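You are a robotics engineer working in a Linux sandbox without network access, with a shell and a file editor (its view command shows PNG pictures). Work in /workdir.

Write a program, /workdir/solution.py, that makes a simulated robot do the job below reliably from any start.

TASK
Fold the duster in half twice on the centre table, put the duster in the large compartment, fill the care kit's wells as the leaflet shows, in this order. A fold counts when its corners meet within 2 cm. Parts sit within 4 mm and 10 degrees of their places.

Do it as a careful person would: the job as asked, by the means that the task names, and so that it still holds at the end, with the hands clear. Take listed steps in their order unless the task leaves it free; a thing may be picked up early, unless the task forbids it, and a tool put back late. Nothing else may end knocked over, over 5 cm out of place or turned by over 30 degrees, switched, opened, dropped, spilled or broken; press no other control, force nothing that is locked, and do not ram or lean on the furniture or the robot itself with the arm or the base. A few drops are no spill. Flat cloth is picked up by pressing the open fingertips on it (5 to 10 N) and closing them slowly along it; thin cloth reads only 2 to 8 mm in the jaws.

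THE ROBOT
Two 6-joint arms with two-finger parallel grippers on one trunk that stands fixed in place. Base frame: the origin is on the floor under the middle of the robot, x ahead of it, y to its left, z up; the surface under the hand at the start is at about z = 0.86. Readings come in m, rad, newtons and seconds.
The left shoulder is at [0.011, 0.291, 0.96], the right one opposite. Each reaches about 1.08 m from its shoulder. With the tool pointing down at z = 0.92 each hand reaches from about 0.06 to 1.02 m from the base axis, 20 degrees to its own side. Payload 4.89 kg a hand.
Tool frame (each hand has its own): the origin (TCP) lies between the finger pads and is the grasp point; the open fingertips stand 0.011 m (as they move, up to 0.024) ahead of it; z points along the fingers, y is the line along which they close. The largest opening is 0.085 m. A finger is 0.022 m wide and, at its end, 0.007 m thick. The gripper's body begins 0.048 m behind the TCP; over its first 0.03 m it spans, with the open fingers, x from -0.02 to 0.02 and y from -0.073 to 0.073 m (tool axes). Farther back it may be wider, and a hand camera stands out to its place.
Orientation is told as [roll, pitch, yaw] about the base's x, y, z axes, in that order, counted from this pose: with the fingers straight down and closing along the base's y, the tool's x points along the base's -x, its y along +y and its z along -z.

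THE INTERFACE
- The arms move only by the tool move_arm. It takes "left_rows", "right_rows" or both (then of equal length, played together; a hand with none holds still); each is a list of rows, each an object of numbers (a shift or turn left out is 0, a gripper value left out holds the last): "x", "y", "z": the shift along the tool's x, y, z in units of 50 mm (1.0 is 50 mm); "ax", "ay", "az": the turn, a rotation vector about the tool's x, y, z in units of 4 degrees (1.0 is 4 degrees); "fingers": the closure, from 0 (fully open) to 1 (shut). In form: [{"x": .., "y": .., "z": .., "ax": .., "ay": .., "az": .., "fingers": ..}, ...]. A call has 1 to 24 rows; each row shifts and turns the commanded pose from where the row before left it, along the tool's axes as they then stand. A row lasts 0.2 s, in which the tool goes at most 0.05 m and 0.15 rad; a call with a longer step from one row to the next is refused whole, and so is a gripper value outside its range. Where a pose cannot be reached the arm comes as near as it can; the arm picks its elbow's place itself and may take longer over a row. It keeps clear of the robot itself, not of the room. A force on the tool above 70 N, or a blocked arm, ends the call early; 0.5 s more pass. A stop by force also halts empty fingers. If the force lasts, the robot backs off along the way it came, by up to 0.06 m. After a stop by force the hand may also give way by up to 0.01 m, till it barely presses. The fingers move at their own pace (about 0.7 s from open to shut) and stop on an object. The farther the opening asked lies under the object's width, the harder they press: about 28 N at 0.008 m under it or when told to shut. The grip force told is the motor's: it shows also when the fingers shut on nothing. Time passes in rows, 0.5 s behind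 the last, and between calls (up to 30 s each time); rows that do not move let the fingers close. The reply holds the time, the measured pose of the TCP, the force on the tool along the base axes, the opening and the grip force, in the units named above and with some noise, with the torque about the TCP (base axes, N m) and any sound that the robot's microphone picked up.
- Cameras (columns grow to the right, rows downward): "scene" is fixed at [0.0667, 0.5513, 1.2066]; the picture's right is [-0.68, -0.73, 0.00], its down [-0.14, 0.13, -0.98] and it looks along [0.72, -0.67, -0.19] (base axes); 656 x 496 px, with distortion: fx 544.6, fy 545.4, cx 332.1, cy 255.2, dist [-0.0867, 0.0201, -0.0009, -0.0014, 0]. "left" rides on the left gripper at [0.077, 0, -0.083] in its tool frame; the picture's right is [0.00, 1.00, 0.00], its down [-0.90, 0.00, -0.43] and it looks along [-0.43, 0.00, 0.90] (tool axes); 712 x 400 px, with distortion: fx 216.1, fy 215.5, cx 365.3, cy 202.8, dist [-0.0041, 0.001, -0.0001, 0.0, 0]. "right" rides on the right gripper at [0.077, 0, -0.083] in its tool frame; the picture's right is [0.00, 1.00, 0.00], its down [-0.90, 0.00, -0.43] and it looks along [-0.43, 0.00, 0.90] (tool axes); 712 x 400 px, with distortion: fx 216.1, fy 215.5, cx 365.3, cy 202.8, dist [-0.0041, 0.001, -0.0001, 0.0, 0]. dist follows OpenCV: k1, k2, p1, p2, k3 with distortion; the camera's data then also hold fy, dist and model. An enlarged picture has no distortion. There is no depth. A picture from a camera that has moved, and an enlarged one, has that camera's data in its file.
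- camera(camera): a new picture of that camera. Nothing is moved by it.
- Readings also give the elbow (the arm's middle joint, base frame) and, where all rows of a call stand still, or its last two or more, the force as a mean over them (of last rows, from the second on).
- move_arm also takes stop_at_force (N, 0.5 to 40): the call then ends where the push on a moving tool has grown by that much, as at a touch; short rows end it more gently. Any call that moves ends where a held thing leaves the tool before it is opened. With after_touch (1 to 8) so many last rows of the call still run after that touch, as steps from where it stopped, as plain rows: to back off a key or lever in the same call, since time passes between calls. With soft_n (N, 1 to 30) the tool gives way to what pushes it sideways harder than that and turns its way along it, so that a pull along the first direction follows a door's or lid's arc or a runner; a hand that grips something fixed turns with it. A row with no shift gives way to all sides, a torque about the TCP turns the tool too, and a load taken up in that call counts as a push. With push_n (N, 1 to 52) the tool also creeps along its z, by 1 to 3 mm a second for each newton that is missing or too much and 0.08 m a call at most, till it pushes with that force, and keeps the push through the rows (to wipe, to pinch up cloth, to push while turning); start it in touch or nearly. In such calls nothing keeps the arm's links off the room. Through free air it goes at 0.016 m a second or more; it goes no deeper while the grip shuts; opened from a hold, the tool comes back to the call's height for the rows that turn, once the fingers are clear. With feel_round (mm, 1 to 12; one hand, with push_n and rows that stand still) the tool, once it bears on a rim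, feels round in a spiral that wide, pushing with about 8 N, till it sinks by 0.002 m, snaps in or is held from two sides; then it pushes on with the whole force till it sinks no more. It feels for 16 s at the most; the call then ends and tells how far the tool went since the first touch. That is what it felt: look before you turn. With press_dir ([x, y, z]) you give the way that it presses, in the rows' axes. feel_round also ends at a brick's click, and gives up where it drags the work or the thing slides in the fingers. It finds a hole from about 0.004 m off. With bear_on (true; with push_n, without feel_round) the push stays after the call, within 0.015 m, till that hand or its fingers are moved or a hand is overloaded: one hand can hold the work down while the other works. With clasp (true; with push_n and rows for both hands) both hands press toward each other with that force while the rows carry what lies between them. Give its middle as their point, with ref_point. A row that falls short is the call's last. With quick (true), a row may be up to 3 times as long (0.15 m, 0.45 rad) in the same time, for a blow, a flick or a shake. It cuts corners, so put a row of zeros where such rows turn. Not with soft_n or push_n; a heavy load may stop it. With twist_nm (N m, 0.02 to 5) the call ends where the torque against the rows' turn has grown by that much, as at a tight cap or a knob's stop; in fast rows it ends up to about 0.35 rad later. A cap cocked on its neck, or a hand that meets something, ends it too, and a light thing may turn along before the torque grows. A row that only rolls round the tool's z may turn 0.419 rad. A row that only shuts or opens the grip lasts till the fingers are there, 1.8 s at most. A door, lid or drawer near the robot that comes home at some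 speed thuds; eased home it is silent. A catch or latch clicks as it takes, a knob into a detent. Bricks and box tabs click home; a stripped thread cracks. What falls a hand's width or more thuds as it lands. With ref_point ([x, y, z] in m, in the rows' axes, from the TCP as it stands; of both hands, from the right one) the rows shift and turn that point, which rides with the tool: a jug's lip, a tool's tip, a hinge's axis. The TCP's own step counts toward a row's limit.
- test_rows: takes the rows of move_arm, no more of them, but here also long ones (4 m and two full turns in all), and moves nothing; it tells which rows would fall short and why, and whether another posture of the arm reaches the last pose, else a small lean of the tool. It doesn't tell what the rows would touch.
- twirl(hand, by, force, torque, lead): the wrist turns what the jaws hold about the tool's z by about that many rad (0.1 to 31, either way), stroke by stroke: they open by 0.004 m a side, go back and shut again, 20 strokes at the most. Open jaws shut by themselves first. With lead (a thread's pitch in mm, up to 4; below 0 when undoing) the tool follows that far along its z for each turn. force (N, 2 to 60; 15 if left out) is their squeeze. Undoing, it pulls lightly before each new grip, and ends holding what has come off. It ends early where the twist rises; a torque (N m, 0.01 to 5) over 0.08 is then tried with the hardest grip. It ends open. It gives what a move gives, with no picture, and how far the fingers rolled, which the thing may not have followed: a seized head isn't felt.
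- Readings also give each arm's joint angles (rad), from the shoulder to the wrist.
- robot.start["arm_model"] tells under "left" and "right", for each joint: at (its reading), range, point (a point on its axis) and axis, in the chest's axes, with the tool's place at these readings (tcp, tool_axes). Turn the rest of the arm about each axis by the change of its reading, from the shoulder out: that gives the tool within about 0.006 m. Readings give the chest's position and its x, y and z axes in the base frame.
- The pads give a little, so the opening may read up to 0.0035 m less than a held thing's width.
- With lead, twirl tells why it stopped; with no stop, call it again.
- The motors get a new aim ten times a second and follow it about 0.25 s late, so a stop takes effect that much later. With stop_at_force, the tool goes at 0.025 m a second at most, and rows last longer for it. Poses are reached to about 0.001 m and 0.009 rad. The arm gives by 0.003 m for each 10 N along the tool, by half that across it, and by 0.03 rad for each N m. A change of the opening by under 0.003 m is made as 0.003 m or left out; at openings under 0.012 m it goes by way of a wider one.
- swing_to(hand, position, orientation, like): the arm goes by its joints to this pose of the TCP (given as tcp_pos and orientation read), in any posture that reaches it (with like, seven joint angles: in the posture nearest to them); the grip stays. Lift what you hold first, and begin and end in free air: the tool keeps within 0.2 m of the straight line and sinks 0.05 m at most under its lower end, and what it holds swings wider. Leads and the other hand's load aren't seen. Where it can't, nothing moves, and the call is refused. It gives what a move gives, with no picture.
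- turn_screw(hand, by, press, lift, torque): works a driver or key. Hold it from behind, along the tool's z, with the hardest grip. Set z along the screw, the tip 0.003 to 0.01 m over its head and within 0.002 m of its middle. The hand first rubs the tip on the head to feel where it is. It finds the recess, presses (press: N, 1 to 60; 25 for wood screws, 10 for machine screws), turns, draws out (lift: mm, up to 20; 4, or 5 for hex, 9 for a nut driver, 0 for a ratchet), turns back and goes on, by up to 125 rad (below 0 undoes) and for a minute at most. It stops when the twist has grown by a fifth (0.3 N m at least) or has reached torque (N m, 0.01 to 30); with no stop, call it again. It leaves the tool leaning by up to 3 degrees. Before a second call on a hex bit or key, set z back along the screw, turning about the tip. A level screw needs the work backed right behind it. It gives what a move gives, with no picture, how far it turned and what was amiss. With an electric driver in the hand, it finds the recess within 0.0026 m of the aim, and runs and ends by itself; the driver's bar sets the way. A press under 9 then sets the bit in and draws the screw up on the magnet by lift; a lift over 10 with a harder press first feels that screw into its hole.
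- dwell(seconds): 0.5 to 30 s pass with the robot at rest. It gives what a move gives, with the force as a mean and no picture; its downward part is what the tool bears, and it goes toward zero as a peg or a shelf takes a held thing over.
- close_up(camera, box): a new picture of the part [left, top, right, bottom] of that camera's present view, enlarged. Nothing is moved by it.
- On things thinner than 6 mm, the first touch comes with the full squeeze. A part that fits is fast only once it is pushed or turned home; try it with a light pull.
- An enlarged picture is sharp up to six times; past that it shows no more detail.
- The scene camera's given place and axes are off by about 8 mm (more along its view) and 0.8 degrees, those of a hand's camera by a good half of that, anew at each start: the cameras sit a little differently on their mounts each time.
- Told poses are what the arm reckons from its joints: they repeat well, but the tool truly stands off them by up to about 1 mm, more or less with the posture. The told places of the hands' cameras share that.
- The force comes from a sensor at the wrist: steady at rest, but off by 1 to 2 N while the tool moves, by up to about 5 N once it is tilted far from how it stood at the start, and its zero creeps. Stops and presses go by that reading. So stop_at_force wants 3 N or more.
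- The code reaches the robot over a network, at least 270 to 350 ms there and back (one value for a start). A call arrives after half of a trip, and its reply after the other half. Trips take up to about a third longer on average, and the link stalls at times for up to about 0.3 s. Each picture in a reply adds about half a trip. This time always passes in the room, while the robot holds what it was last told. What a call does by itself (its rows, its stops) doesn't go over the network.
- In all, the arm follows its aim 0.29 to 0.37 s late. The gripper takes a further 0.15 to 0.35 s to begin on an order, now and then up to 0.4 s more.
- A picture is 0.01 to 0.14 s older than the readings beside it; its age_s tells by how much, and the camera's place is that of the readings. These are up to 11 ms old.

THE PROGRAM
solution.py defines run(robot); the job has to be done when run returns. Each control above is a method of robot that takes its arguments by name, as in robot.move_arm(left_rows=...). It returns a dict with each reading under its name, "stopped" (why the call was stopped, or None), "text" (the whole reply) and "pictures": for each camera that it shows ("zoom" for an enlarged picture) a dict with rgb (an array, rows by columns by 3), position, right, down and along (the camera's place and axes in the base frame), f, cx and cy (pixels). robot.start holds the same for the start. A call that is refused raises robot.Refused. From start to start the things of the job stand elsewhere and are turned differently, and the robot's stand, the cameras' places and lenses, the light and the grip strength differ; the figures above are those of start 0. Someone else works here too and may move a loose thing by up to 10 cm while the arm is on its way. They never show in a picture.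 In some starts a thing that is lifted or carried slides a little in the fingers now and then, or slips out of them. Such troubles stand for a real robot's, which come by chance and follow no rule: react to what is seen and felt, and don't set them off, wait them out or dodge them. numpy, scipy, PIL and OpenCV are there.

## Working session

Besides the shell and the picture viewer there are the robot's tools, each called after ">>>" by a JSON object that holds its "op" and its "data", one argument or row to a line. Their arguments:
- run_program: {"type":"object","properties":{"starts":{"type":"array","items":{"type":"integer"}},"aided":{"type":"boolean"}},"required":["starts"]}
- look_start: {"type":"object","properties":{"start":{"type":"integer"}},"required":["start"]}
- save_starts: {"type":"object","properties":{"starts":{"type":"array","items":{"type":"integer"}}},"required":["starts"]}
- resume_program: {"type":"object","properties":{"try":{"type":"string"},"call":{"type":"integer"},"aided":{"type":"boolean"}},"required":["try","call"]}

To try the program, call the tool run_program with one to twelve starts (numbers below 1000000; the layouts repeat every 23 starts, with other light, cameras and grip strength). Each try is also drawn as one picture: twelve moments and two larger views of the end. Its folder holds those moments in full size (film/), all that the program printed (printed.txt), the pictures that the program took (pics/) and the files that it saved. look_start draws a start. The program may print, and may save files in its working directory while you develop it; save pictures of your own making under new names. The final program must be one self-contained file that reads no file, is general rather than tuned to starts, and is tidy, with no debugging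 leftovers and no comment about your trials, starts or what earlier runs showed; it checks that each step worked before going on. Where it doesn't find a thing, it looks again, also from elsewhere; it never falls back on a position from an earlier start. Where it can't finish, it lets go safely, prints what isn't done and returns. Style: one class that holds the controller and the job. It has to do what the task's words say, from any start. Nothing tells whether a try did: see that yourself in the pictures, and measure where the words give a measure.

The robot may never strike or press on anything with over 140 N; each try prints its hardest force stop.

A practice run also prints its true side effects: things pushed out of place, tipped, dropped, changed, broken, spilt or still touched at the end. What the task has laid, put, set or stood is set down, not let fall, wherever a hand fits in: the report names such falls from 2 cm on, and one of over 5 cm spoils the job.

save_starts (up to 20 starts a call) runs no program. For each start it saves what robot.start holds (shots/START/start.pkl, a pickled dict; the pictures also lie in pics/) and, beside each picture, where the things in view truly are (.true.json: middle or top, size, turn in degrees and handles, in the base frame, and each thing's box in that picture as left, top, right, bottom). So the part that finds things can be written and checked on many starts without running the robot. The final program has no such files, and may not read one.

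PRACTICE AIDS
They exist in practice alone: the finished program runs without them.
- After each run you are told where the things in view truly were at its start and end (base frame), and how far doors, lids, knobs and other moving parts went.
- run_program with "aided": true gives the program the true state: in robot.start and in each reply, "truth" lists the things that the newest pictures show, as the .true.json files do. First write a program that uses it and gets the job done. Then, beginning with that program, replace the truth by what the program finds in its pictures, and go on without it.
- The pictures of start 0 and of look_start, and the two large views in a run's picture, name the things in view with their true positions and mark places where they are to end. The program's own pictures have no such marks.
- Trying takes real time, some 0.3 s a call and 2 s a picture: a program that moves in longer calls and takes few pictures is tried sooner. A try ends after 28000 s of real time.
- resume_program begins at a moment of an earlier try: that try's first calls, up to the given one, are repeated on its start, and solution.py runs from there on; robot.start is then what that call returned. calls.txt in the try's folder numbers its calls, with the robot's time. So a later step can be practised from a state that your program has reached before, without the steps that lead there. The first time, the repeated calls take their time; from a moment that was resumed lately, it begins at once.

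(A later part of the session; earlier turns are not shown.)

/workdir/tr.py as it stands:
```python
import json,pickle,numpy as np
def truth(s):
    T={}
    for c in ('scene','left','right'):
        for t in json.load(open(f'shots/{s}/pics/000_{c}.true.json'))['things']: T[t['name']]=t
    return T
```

>>> {"op": "run_program", "data": {
  "starts": [0],
  "aided": true
}}

```text
start 0: the program ran to its end; ended at 9 s after 9 calls; force stops 0; side effects: none; picture: runs/003_start0/film.png
truly, at the start (base frame, m): duster middle [0.785, 0.208, 0.88], its own corners [[0.81, 0.099, 0.861], [0.827, 0.204, 0.861], [0.791, 0.311, 0.861], [0.749, 0.122, 0.868]], 21% lying open; centre table top [1.015, 0.1, 0.86], turned 90.0 degrees; large compartment top [0.779, -0.161, 0.875], turned -90.0 degrees; polish bottle middle [0.607, -0.033, 0.92], turned 64.0 degrees; fret oil bottle middle [0.626, -0.224, 0.911], turned 81.0 degrees; dusting brush middle [0.584, -0.189, 0.896], turned 15.0 degrees; guitar slide middle [0.687, 0.051, 0.872], turned 0.0 degrees; bridge pin tube middle [0.629, -0.179, 0.895], turned 129.0 degrees; lube stick middle [0.574, -0.296, 0.869], turned 86.0 degrees; pick tin middle [0.633, -0.353, 0.887], turned -90.0 degrees; wax pot middle [0.606, -0.437, 0.888], turned -54.0 degrees; packing work board middle [0.745, -0.22, 0.865], turned -90.0 degrees; care kit case middle [0.779, -0.22, 0.883], turned -90.0 degrees
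truly, at the end (base frame, m): duster middle [0.785, 0.208, 0.88], its own corners [[0.81, 0.099, 0.861], [0.827, 0.204, 0.861], [0.791, 0.311, 0.861], [0.749, 0.122, 0.868]], 21% lying open; centre table top [1.015, 0.1, 0.86], turned 90.0 degrees; large compartment top [0.779, -0.161, 0.875], turned -90.0 degrees; polish bottle middle [0.607, -0.033, 0.92], turned 64.0 degrees; fret oil bottle middle [0.626, -0.224, 0.911], turned 81.0 degrees; dusting brush middle [0.584, -0.189, 0.896], turned 15.0 degrees; guitar slide middle [0.687, 0.051, 0.872], turned 0.0 degrees; bridge pin tube middle [0.629, -0.179, 0.895], turned 129.0 degrees; lube stick middle [0.574, -0.296, 0.869], turned 86.0 degrees; pick tin middle [0.633, -0.353, 0.887], turned -90.0 degrees; wax pot middle [0.606, -0.437, 0.888], turned -54.0 degrees; care kit case middle [0.779, -0.22, 0.883], turned -90.0 degrees; packing work board middle [0.745, -0.22, 0.865], turned -90.0 degrees; care kit leaflet middle [1.164, 0.072, 0.993], turned -90.0 degrees; guitar lead middle [1.122, -0.127, 0.876]
truly, parts that move: gummed tape dispenser lever turns from 0 (shut) to 40 (open) degrees: -0 at the start, -0 to -0 on the way, -0 at the end
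 0.363]
left_elbow: [0.0448, 0.418, 1.3849]
right_tcp_pos: [0.7601, -0.2999, 1.0493]
right_orientation: [-0.004, 0.201, 0.0]
right_contact_force: [0.0, 0.7, -0.3]
right_wrist_torque: [-0.09, -0.01, 0.04]
right_grip_width: 0.0853
right_grip_force: 0.1
right_joint angles: [-0.017, 0.646, 0.0, 0.906, 1.353, 1.578, -0.017]
right_elbow: [0.3161, -0.4181, 1.2991]
right joints allow a turn about the tool's z of: [2.967, -2.967]
chest position: [0.0002, -0.0, 0.9599]
chest axes: [[1.0, 0.0001, -0.0001], [-0.0001, 1.0, 0.0], [0.0001, 0.0, 1.0]] []
0.8950605392456055 taken
{'zoom': {'position': array([ 0.7013, -0.2991,  1.1466]), 'right': array([-0.002 ,  1.    , -0.0038]), 'down': array([0.9698, 0.003 , 0.2438]), 'along': array([ 0.2438, -0.0031, -0.9698]), 'f': 427.7, 'cx': 356.5, 'cy': 284.0, 'age_s': 0.038, 'rgb': (398, 712, 3)}}
move 1.4353623390197754 time_s: 5.7
left_tcp_pos: [0.7393, 0.21, 1.0998]
left_orientation: [0.0, 0.202, -0.003]
left_contact_force: [0.0, 0.4, 0.3]
left_wrist_torque: [-0.05, 0.01, 0.03]
left_grip_width: 0.0853
left_grip_force: 0.1
left_joint angles: [0.103, 0.658, 0.0, 0.756, 1.215, 1.55, 0.098]
left_elbow: [0.318, 0.3859, 1.2961]
right_tcp_pos: [0.7597, -0.2999, 1.0492]
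right_orientation: [-0.002, 0.197, 0.0]
right_contact_force: [0.0, 0.8, -0.3]
right_wrist_torque: [-0.11, 0.02, 0.03]
right_grip_width: 0.0853
right_grip_force: 0.2
right_joint angles: [-0.017, 0.644, 0.0, 0.911, 1.358, 1.576, -0.017]
right_elbow: [0.315, -0.4181, 1.3001]
left joints allow a turn about the tool's z of: [3.142, -2.967]
chest position: [0.0002, -0.0, 0.9599]
chest axes: [[1.0, 0.0, -0.0001], [0.0, 1.0, 0.0], [0.0001, 0.0, 1.0]] []
move 1.3484623432159424 time_s: 8.3
left_tcp_pos: [0.8502, 0.051, 1.1003]
left_orientation: [0.002, -0.601, 0.007]
left_contact_force: [-0.6, -1.0, -0.5]
left_wrist_torque: [0.07, -0.14, 0.05]
left_grip_width: 0.0853
left_grip_force: 0.0
left_joint angles: [0.337, 0.675, 0.0, 1.012, 2.26, 1.765, 0.288]
left_elbow: [0.3079, 0.326, 1.2919]
right_tcp_pos: [0.7597, -0.3, 1.0493]
right_orientation: [-0.002, 0.199, 0.0]
right_contact_force: [-0.5, 0.3, -0.8]
right_wrist_torque: [-0.03, -0.05, 0.0]
right_grip_width: 0.0853
right_grip_force: 0.1
right_joint angles: [-0.017, 0.644, 0.0, 0.911, 1.356, 1.576, -0.017]
right_elbow: [0.315, -0.4181, 1.3001]
left joints allow a turn about the tool's z of: [3.316, -2.618]
chest position: [0.0001, -0.0001, 0.9599]
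chest axes: [[1.0, -0.0001, 0.0], [0.0001, 1.0, 0.0001], [0.0, -0.0001, 1.0]] []
```

```bash
cd /workdir; ls -R runs/003_start0; cat runs/003_start0/calls.txt; head -c 2500 runs/003_start0/printed.txt
```

```text
runs/003_start0:
calls.txt
film
film.png
pics
printed.txt
solution.py

runs/003_start0/film:
00_0s.png
01_0s.png
02_0s.png
03_6s.png
04_6s.png
05_6s.png
06_6s.png
07_6s.png
08_6s.png
09_9s.png
10_9s.png
11_9s.png

runs/003_start0/pics:
000_left.json
000_left.png
000_right.json
000_right.png
000_scene.json
000_scene.png
001_zoom.json
001_zoom.png
003_right.json
003_right.png
004_zoom.json
004_zoom.png
007_left.json
007_left.png
009_left.json
009_left.png
010_zoom.json
010_zoom.png
1 0.2 s close_up
2 2.5 s move_arm
3 2.8 s camera
4 3.2 s close_up
5 5.7 s move_arm
6 6.0 s camera
7 8.3 s move_arm
8 8.6 s camera
9 9.0 s close_up
0.9366581439971924 2.90 times; it has an f, cx and cy of its own {'zoom': {'position': array([0.0667, 0.5513, 1.2066]), 'right': array([-0.6797, -0.7335,  0.    ]), 'down': array([-0.1404,  0.1301, -0.9815]), 'along': array([ 0.7199, -0.6671, -0.1915]), 'f': 1577.2, 'cx': 835.9, 'cy': 243.3, 'age_s': 0.095, 'rgb': (502, 656, 3)}}
['Refused', '__class__', '__delattr__', '__dict__', '__dir__', '__doc__', '__eq__', '__firstlineno__', '__format__', '__ge__', '__getattr__', '__getattribute__', '__getstate__', '__gt__', '__hash__', '__init__', '__init_subclass__', '__le__', '__lt__', '__module__', '__ne__', '__new__', '__reduce__', '__reduce_ex__', '__repr__', '__setattr__', '__sizeof__', '__static_attributes__', '__str__', '__subclasshook__', '__weakref__', '_answer', '_n', 'start']
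move 1.3620710372924805 time_s: 2.5
left_tcp_pos: [0.4577, 0.1255, 1.1871]
left_orientation: [0.0, 0.0, 0.0]
left_contact_force: [0.2, 0.0, 0.1]
left_wrist_torque: [-0.01, 0.03, 0.0]
left_grip_width: 0.0853
left_grip_force: 0.1
left_joint angles: [0.363, -0.031, 0.0, 1.489, 1.457, 1.571, 0.363]
left_elbow: [0.0448, 0.418, 1.3849]
right_tcp_pos: [0.7601, -0.2999, 1.0493]
right_orientation: [-0.004, 0.201, 0.0]
right_contact_force: [0.0, 0.7, -0.3]
right_wrist_torque: [-0.09, -0.01, 0.04]
right_grip_width: 0.0853
right_grip_force: 0.1
right_joint angles: [-0.017, 0.646, 0.0, 0.906, 1.353, 1.578, -0.017]
right_elbow: [0.3161, -0.4181, 1.2991]
right joints allow a turn about the tool's z of: [2.967, -2.967]
chest position: [0.0002, -0.0, 0.9599]
chest axes: [[1.0, 0.0001, -0.0001], [-0.0001, 1.0, 0.0], [0.0001, 0.0, 1.0]] []
0.8950605392456055 taken
{'zoom': {'position': array([ 0.7013, -0.2991,  1.1466]), 'right': array([-0.002 ,  1.    , -0.0038]), 'down': array([0.9698, 0.003 , 0.2438]), 'along': array([ 0.2438, -0.0031, -0.9698]), 'f': 427.7, 'cx': 356.5, 'cy': 284.0, 'age_s': 0.038, 'rgb': (398, 712, 3)}}
move 1.4353623390197754 time_s: 5.7
left_tcp_pos: [0.7393, 0.21, 1.0998]
left_orientation: [0.0, 0.202, -0.003]
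left_contact_force: [0.0, 0.4, 0.3]
left_wrist_torque: [-0.05, 0.01, 0.03]
left_grip_width: 0.0853
left_grip_force: 0.1
left_joint angles: [0.103, 0.658, 0.0, 0.756, 1.215, 1.55, 0.098]
left_elbow: [0.318, 0.3859, 1.2961]
right_tcp_pos: [0.7597, -0.2999, 1.0492]
right_orientation: [-0.002, 0.197, 0.0]
right_contact_force: [0.0, 0.8, -0.3]
right_wrist_torque: [-0.11, 0.02, 0.03]
right_grip_width: 0.0853
right_grip_force: 0.2
right_joint angles: [-0.017, 0.644, 0.0, 0.911,
```

View /workdir/runs/003_start0/pics/001_zoom.png

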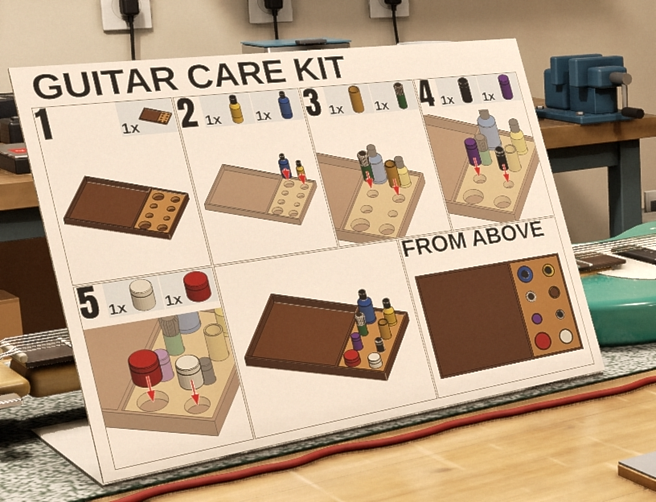

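View /workdir/runs/003_start0/pics/010_zoom.png

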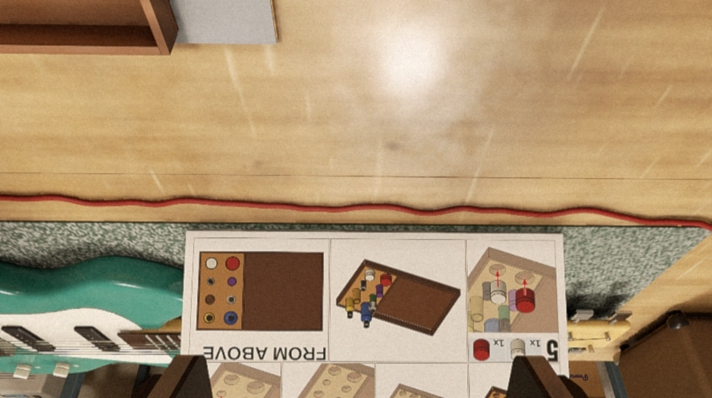

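View /workdir/runs/003_start0/pics/004_zoom.png

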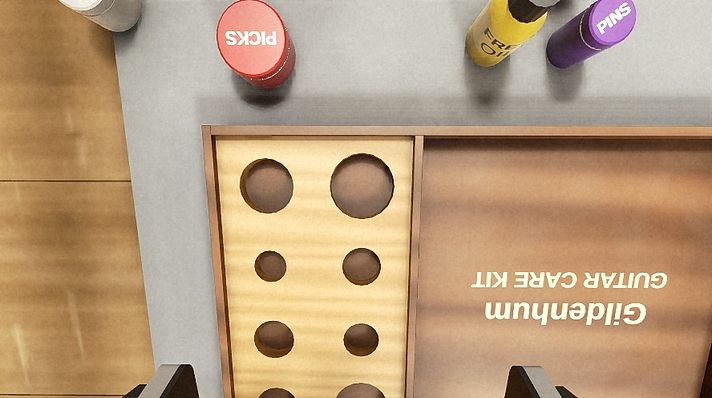

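View /workdir/runs/003_start0/film.png

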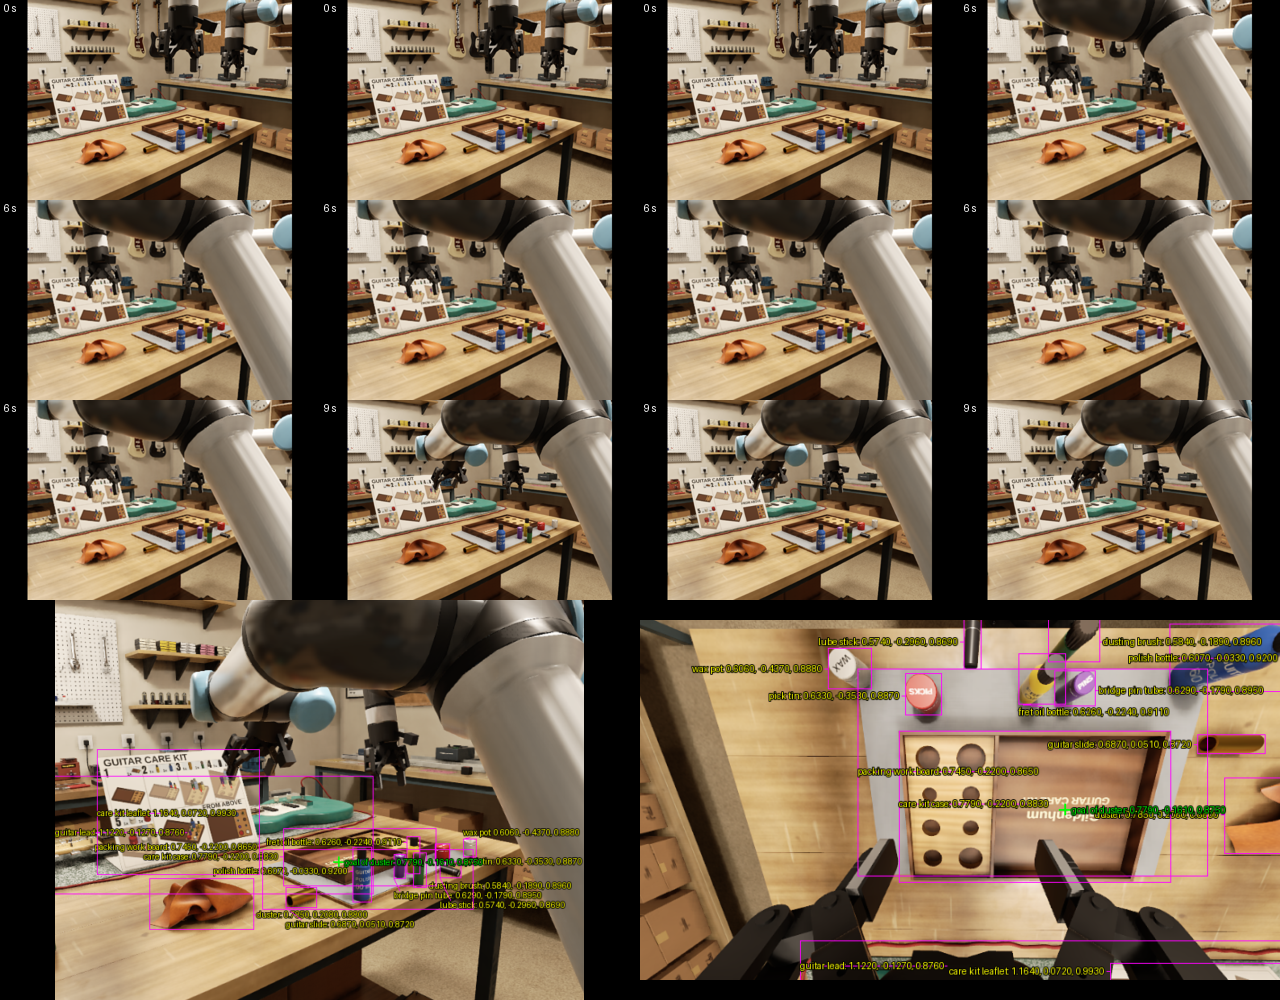

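```bash
cd /workdir
cat > base.py <<'E'
import numpy as np, time, pickle, cv2
from scipy.spatial.transform import Rotation as Rot
DOWN=np.diag([-1.,1.,-1.])
def ori(r=0,p=0,y=0): return Rot.from_euler('xyz',[r,p,y]).as_matrix()@DOWN
def V(*a): return np.array(a,float)
class B:
    def __init__(s,robot):
        s.robot=robot;s.st=dict(robot.start);s.aim={h:s.pose(h) for h in('left','right')}
    def call(s,name,**kw):
        o=getattr(s.robot,name)(**kw);s.st.update(o);return o
    def pose(s,h): return V(*s.st[h+'_tcp_pos']),ori(*s.st[h+'_orientation'])
    def rows(s,ways,step=0.045,turn=0.14):
        hands=sorted({h for w in ways for h in w if h in('left','right')})
        rows={h:[] for h in hands};cur={h:s.aim[h] for h in hands}
        for w in ways:
            seg={};n=w.get('n',1)
            for h in hands:
                t=w.get(h,(None,None));p=cur[h][0] if t[0] is None else np.array(t[0],float);R=cur[h][1] if t[1] is None else t[1]
                rv=Rot.from_matrix(cur[h][1].T@R).as_rotvec();seg[h]=(p,R,rv,t[2] if len(t)>2 else None)
                n=max(n,int(np.ceil(max(np.linalg.norm(p-cur[h][0])/w.get('step',step),np.linalg.norm(rv)/turn)-1e-9)))
            for h in hands:
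                p,R,rv,f=seg[h];Rc=cur[h][1]
                for i in range(n):
                    d=Rc.T@((p-cur[h][0])/n)/0.05;a=np.degrees(rv/n)/4
                    r=dict(x=d[0],y=d[1],z=d[2],ax=a[0],ay=a[1],az=a[2])
                    if f is not None:r['fingers']=f if np.isscalar(f) else f[0]+(f[1]-f[0])*(i+1)/n
                    rows[h].append({k:float(v) for k,v in r.items()})
                    Rc=Rc@Rot.from_rotvec(rv/n).as_matrix()
                cur[h]=(p,R)
        return rows,cur
    def move(s,*ways,step=0.045,turn=0.14,**opt):
        rows,cur=s.rows(ways,step,turn);n=len(next(iter(rows.values())))
        for i in range(0,n,24):
            o=s.call('move_arm',**{h+'_rows':r[i:i+24] for h,r in rows.items()},**opt)
            if o['stopped']:break
        for h in rows: s.aim[h]=s.pose(h) if o['stopped'] or 'push_n' in opt else cur[h]
        if o['stopped']:print('  stopped:',o['stopped'])
        return o
    def go(s,h,p=None,R=None,f=None,n=1,**opt): return s.move({h:(p,R,f),'n':n},**opt)
    def pic(s,c): return s.call('camera',camera=c)['pictures'][c]
    def zoom(s,c,box): return s.call('close_up',camera=c,box=[int(b) for b in box])['pictures']['zoom']
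    def thing(s,name):
        for t in s.st.get('truth',[]):
            if t['name']==name:return t
    def show(s,h,tag=''):
        print(tag,h,'t',s.st['time_s'],'p',s.st[h+'_tcp_pos'],'aim',s.aim[h][0].round(4),'F',s.st[h+'_contact_force'],'w',s.st[h+'_grip_width'],'g',s.st[h+'_grip_force'])
E
cat > mk.sh <<'E'
#!/bin/bash
cat "$@" > /workdir/solution.py
E
chmod +x mk.sh
cat > mont.py <<'E'
import sys,glob,cv2,numpy as np
# usage: mont.py out cols scale files...
out,cols,sc=sys.argv[1],int(sys.argv[2]),float(sys.argv[3]);fs=sys.argv[4:]
ims=[]
for f in fs:
    im=cv2.imread(f);im=cv2.resize(im,None,fx=sc,fy=sc,interpolation=cv2.INTER_AREA)
    cv2.putText(im,f.split('/')[1][-8:]+' '+f.split('/')[-1][:-4] if f.startswith('runs') else f.split('/')[-1][:-4],(3,12),0,0.4,(0,255,255),1);ims.append(im)
H=max(i.shape[0] for i in ims);W=max(i.shape[1] for i in ims)
ims=[cv2.copyMakeBorder(i,0,H-i.shape[0],0,W-i.shape[1],0) for i in ims]
while len(ims)%cols:ims.append(np.zeros_like(ims[0]))
cv2.imwrite(out,np.vstack([np.hstack(ims[i:i+cols]) for i in range(0,len(ims),cols)]))
E
cat > e1.py <<'E'
def run(robot):
    s=B(robot);t0=time.time()
    c=V(*s.thing('duster')['own_corners'][2]);m=V(*s.thing('duster')['centre'])
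    d=m-c;d[2]=0;d/=np.linalg.norm(d);yaw=np.arctan2(d[1],d[0])+np.pi/2
    yaw=(yaw+np.pi/2)%np.pi-np.pi/2
    p=c+0.012*d
    s.go('left',V(p[0],p[1],1.02),ori(0,0,yaw));s.pic('left')
    s.go('left',V(p[0],p[1],0.895),f=0.45);s.show('left')
    s.go('left',n=2);s.show('left')
    s.go('left',n=2);s.show('left')
    s.go('left',n=6,push_n=7);s.show('left','pushed');s.pic('left')
    s.go('left',f=(0.45,1),n=8,push_n=7);s.show('left','shut');s.pic('left')
    s.go('left',V(p[0],p[1],0.95));s.show('left','up');s.pic('left');s.pic('scene')
    s.move({'left':(V(0.78,0.25,1.33),ori()),'right':(V(0.72,-0.15,1.15),ori(1.1,0,0))});s.show('left','up');s.pic('left');s.pic('scene');s.pic('right')
    print(s.thing('duster'),time.time()-t0)
    s.move({'left':(V(0.88,0.40,1.25),None)},{'left':(V(0.65,0.17,0.92),None)},step=0.025)
    s.go('left',f=0.3,n=3)
    s.go('left',V(0.74,0.27,1.15),ori(0,0.2,0),0);s.pic('left');s.pic('scene')
    print(s.thing('duster'),time.time()-t0)
E
./mk.sh base.py e1.py
```

```text
(no output)
```

>>> {"op": "run_program", "data": {
  "starts": [0],
  "aided": true
}}

```text
start 0: the program ran to its end; ended at 29 s after 22 calls; force stops 0; side effects: none; picture: runs/004_start0/film.png
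truly, at the start (base frame, m): duster middle [0.785, 0.208, 0.88], its own corners [[0.81, 0.099, 0.861], [0.827, 0.204, 0.861], [0.791, 0.311, 0.861], [0.749, 0.122, 0.868]], 21% lying open; centre table top [1.015, 0.1, 0.86], turned 90.0 degrees; large compartment top [0.779, -0.161, 0.875], turned -90.0 degrees; polish bottle middle [0.607, -0.033, 0.92], turned 64.0 degrees; fret oil bottle middle [0.626, -0.224, 0.911], turned 81.0 degrees; dusting brush middle [0.584, -0.189, 0.896], turned 15.0 degrees; guitar slide middle [0.687, 0.051, 0.872], turned 0.0 degrees; bridge pin tube middle [0.629, -0.179, 0.895], turned 129.0 degrees; lube stick middle [0.574, -0.296, 0.869], turned 86.0 degrees; pick tin middle [0.633, -0.353, 0.887], turned -90.0 degrees; wax pot middle [0.606, -0.437, 0.888], turned -54.0 degrees; packing work board middle [0.745, -0.22, 0.865], turned -90.0 degrees; care kit case middle [0.779, -0.22, 0.883], turned -90.0 degrees
truly, at the end (base frame, m): duster middle [0.77, 0.285, 0.874], its own corners [[0.747, 0.235, 0.861], [0.86, 0.298, 0.891], [0.809, 0.2, 0.869], [0.798, 0.243, 0.872]], 24% lying open; centre table top [1.015, 0.1, 0.86], turned 90.0 degrees; large compartment top [0.779, -0.161, 0.875], turned -90.0 degrees; polish bottle middle [0.607, -0.033, 0.92], turned 64.0 degrees; fret oil bottle middle [0.626, -0.224, 0.911], turned 81.0 degrees; dusting brush middle [0.584, -0.189, 0.896], turned 15.0 degrees; guitar slide middle [0.687, 0.051, 0.872], turned 0.0 degrees; bridge pin tube middle [0.629, -0.179, 0.895], turned 129.0 degrees; packing work board middle [0.745, -0.22, 0.865], turned -90.0 degrees; care kit case middle [0.779, -0.22, 0.883], turned -90.0 degrees; gummed tape dispenser lever middle [0.891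, 0.592, 1.072], turned to -0.0 degrees (shut 0.0, open 40.0); gummed tape dispenser middle [0.828, 0.66, 0.951], turned -180.0 degrees
truly, parts that move: gummed tape dispenser lever turns from 0 (shut) to 40 (open) degrees: -0 at the start, -0 to -0 on the way, -0 at the end; guitar g tuning peg turns from -360 (shut) to 360 (open) degrees: 0 at the start, 0 to 0 on the way, 0 at the end; guitar b tuning peg turns from -360 (shut) to 360 (open) degrees: 0 at the start, 0 to 0 on the way, 0 at the end
 left t 5.1 p [0.79, 0.2991, 0.8951] aim [0.7903 0.299  0.895 ] F [-0.2, -0.1, 0.1] w 0.0472 g 0.1
 left t 6.5 p [0.7899, 0.2991, 0.8949] aim [0.7903 0.299  0.895 ] F [-0.1, -0.2, 0.0] w 0.0472 g 0.0
 left t 7.8 p [0.7899, 0.2991, 0.8949] aim [0.7903 0.299  0.895 ] F [-0.3, -0.1, 0.2] w 0.0472 g 0.0
pushed left t 10.0 p [0.7899, 0.2983, 0.8826] aim [0.7899 0.2983 0.8826] F [-1.9, -0.4, 9.7] w 0.048 g 2.0
shut left t 13.6 p [0.7901, 0.2985, 0.8857] aim [0.7901 0.2985 0.8857] F [0.5, -1.1, 5.8] w 0.0024 g 28.4
up left t 15.4 p [0.7899, 0.2997, 0.9463] aim [0.7903 0.299  0.95  ] F [-0.4, -0.1, -0.5] w 0.002 g 28.0
up left t 19.1 p [0.7828, 0.2616, 1.2409] aim [0.78 0.25 1.33] F [0.1, 0.1, -0.6] w 0.002 g 27.5
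{'name': 'duster', 'centre': [0.765, 0.264, 1.03], 'corners': [[0.698, 0.285, 0.928], [0.748, 0.223, 0.861], [0.818, 0.232, 0.985], [0.794, 0.316, 0.946]], 'top_z': 1.229, 'own_corners': [[0.748, 0.223, 0.861], [0.814, 0.241, 0.961], [0.785, 0.262, 1.216], [0.818, 0.232, 0.985]], 'lies_open': 0.09} 41.98741888999939
{'name': 'duster', 'centre': [0.77, 0.285, 0.874], 'corners': [[0.693, 0.25, 0.885], [0.809, 0.2, 0.869], [0.855, 0.323, 0.879], [0.765, 0.363, 0.863]], 'top_z': 0.907, 'own_corners': [[0.747, 0.235, 0.861], [0.86, 0.298, 0.891], [0.809, 0.2, 0.869], [0.798, 0.243, 0.872]], 'lies_open': 0.24} 56.11986470222473
```

```bash
cd /workdir; ls runs/004_start0/pics/*.png | tail -n +4 | xargs python3 mont.py v/m.png 3 0.8; cat runs/004_start0/calls.txt | tr '\n' ';'
```

```text
1 3.1 s move_arm;2 3.4 s camera;3 5.1 s move_arm;4 6.5 s move_arm;5 7.8 s move_arm;6 10.0 s move_arm;7 10.3 s camera;8 13.6 s move_arm;9 13.9 s camera;10 15.4 s move_arm;11 15.7 s camera;12 16.1 s camera;13 19.1 s move_arm;14 19.4 s camera;15 19.8 s camera;16 20.2 s camera;17 22.1 s move_arm;18 23.7 s move_arm;19 26.1 s move_arm;20 27.7 s move_arm;21 28.0 s camera;22 28.4 s camera;
```

View /workdir/v/m.png

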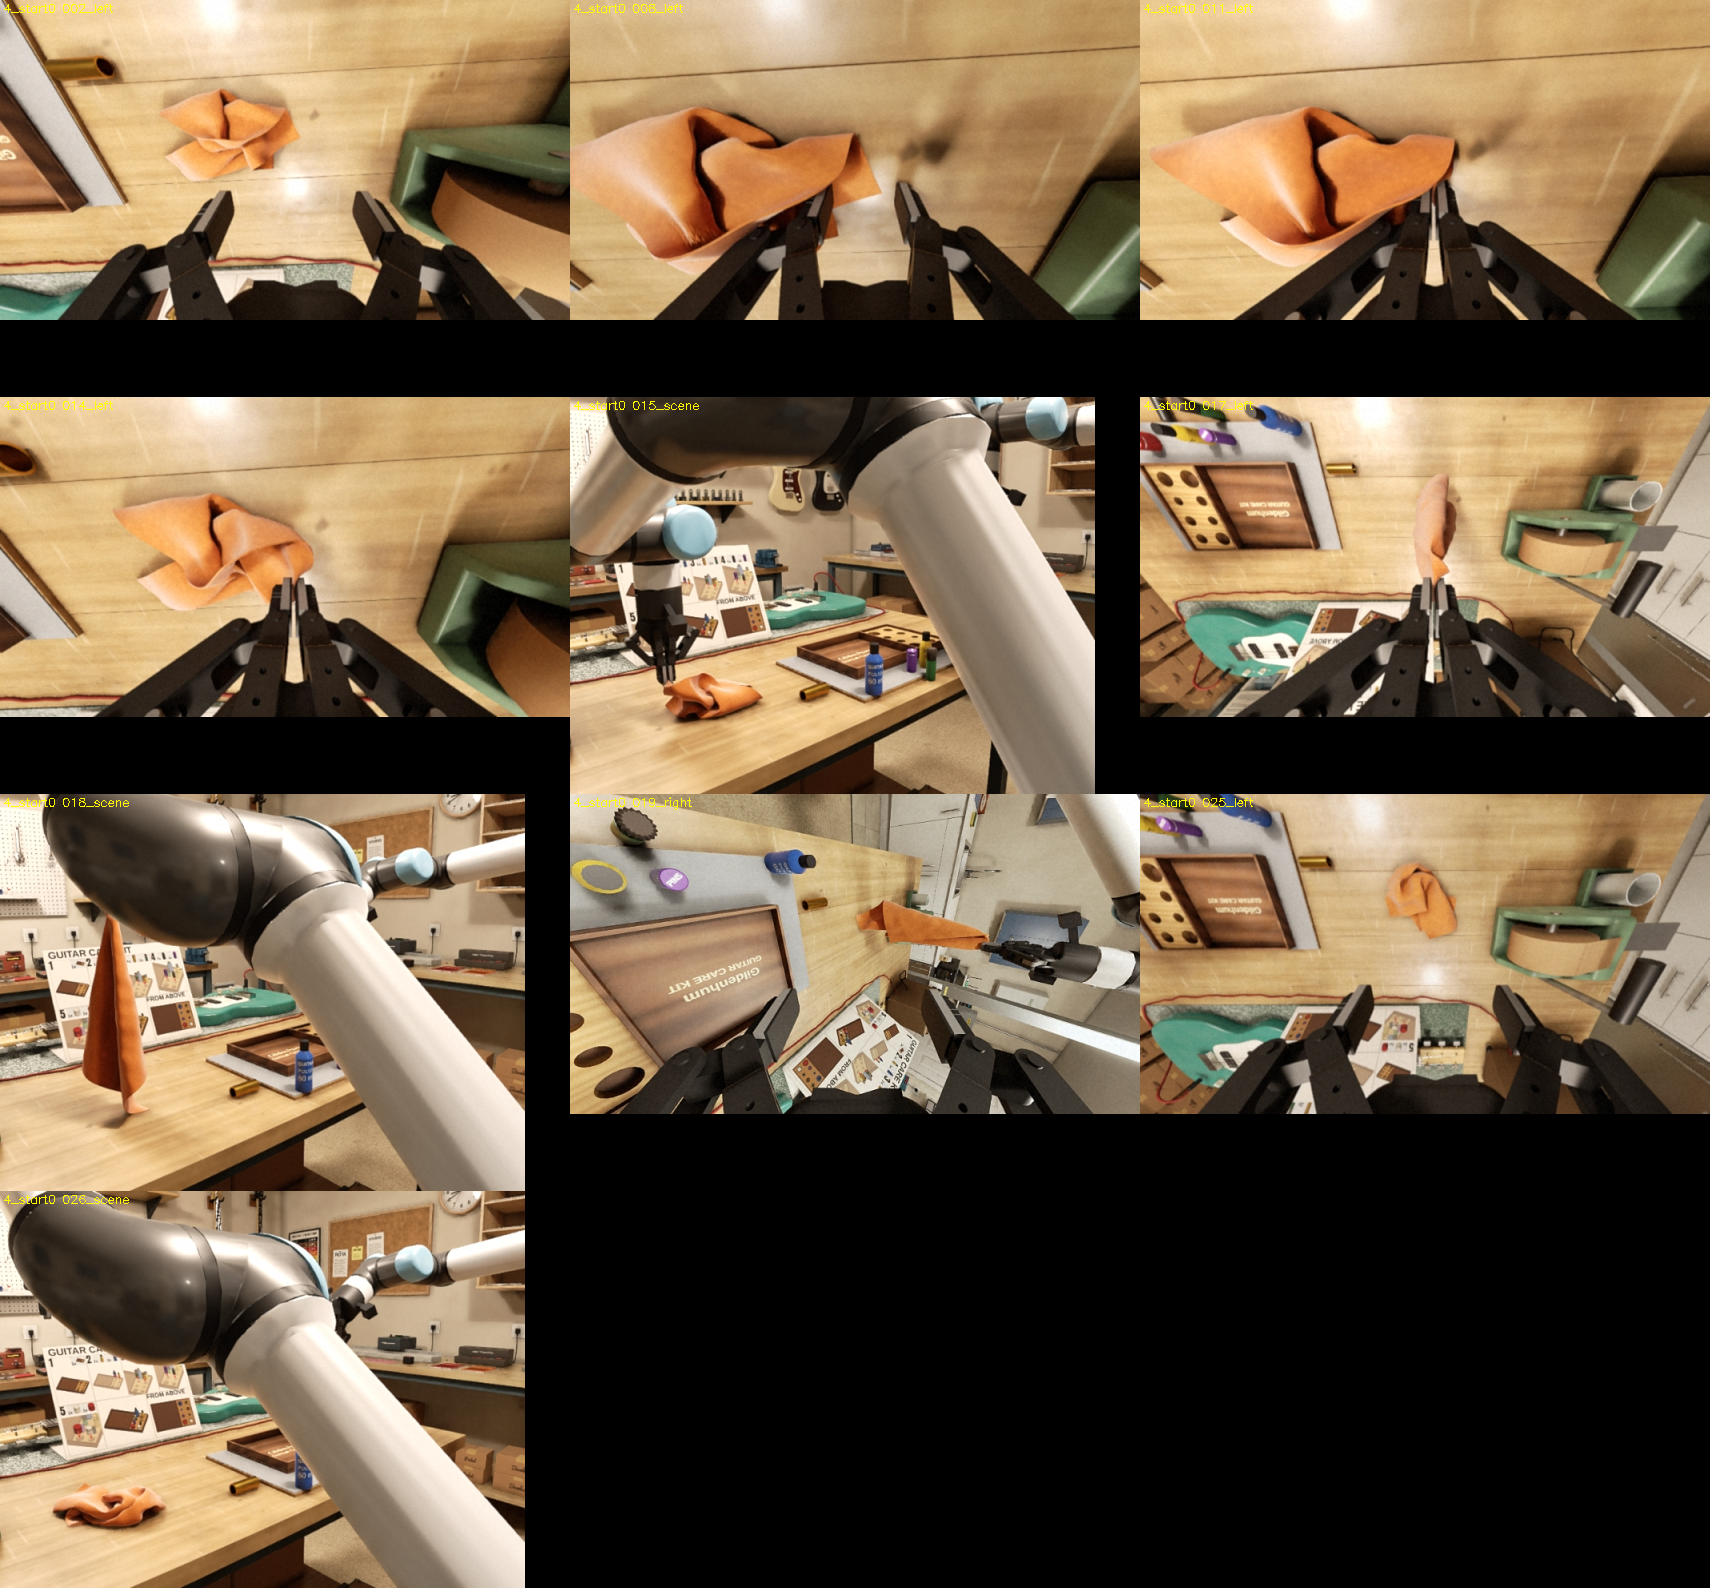

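```bash
cd /workdir; cat >> base.py <<'E'
def stretch(h,p,R):
    """distance shoulder-wrist1 (max 0.817)"""
    sg=1 if h=='right' else -1
    W=p-0.242*R[:,2]-V(0.06,-0.42*sg,0.96);r=np.hypot(W[0],W[1])
    az=np.arctan2(W[1],W[0])-sg*np.arcsin(0.134/r)
    e=V(np.cos(az),np.sin(az),0);n=V(-e[1],e[0],0)
    u=np.cross(R[:,2],n);u/=np.linalg.norm(u)
    W1=W-0.1*u
    return np.hypot(W1@e,W1[2])
def lean(h,p,yaw,lim=0.79):
    sg=1 if h=='right' else -1
    az=np.arctan2(p[1]+0.42*sg,p[0]-0.06);n=V(-np.sin(az),np.cos(az),0)
    for t in np.arange(0,1.3,0.05):
        R=Rot.from_rotvec(-t*n).as_matrix()@ori(0,0,yaw)
        if stretch(h,p,R)<lim:break
    return R
STD=('time_s','left_','right_','chest','left joints','right joints')
_c=B.call
def call(s,name,**kw):
    o=_c(s,name,**kw)
    x=[l for l in o['text'].split('\n') if not l.startswith(STD) and l!='taken' and 'times;' not in l]
    if x:print('   #',name,x)
    return o
B.call=call
E
cat > e2.py <<'E'
def run(robot):
    s=B(robot);t0=time.time();H='left'
    comp=V(*s.thing('large compartment')['top']);C=V(comp[0]-0.02,comp[1]+0.48,0.86)
    def look():
        p=V(C[0]+0.0,C[1],1.17);R=ori(0,0.0,0)
        if stretch(H,p,R)>0.8:p[0]=0.76
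        s.go(H,p,R,0);s.pic(H);d=s.thing('duster');print('open',d['lies_open'],d['own_corners'],round(time.time()-t0));return np.array(d['own_corners']),V(*d['centre'])
    def pinch(c,d):
        yaw=np.arctan2(d[1],d[0])+np.pi/2;yaw=(yaw+np.pi/2)%np.pi-np.pi/2
        p=c+0.012*d
        s.move({H:(V(p[0],p[1],0.98),ori(0,0,yaw),0.45)},{H:(V(p[0],p[1],0.895),None)})
        s.go(H,n=6,push_n=7);s.go(H,f=(0.45,1),n=8,push_n=7);s.show(H,'shut');return yaw
    def unit(d):d=d.copy();d[2]=0;return d/np.linalg.norm(d)
    cs,m=look();i=int(np.argmax(np.linalg.norm((cs-m)[:,:2],axis=1)));print('corner',i)
    yaw=pinch(cs[i],unit(m-cs[i]))
    u=unit(V(1,1,0));a=C+0.15*u+V(0,0,0.41);b=C-0.19*u+V(0,0,0.035)
    top=V(min(m[0],0.76),m[1],1.27)
    s.move({H:(s.aim[H][0]+V(0,0,0.1),None)},{H:(top,lean(H,top,yaw))},{H:(a,lean(H,a,-np.pi/4))},step=0.035);s.show(H,'top')
    s.move({H:(b,ori(0,0,-np.pi/4))},step=0.025)
    s.go(H,f=0.4,n=2);s.go(H,s.aim[H][0]+V(0,0,0.08))
    cs,m=look()
    for rep in range(3):
        # fit the ideal square and pull the corner that is worst off
        L=0.265;best=None
        for sg in(1,-1):
            Q=np.array([[-1,-sg],[1,-sg],[1,sg],[-1,sg]])*L/2;P=cs[:,:2]-cs[:,:2].mean(0)
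            th=np.arctan2((Q[:,0]*P[:,1]-Q[:,1]*P[:,0]).sum(),(Q*P).sum());G=Q@np.array([[np.cos(th),np.sin(th)],[-np.sin(th),np.cos(th)]])+m[:2]
            e=np.linalg.norm(G-cs[:,:2],axis=1)
            if best is None or e.sum()<best[0].sum():best=(e,G)
        e,G=best;i=int(np.argmax(e));print('pull',i,e.round(3))
        if e.max()<0.012:break
        g=V(*G[i],0.86);d=unit(g-m)
        pinch(cs[i],-unit(g-cs[i]))
        p0=s.aim[H][0];g=g+0.01*d+V(0,0,0.035)
        s.move({H:((p0+g)/2+V(0,0,0.3*e[i]),None)},{H:(g,None)},step=0.025)
        s.go(H,f=0.4,n=2);s.go(H,s.aim[H][0]+V(0,0,0.08))
        cs,m=look()
E
./mk.sh base.py e2.py
```

```text
(no output)
```

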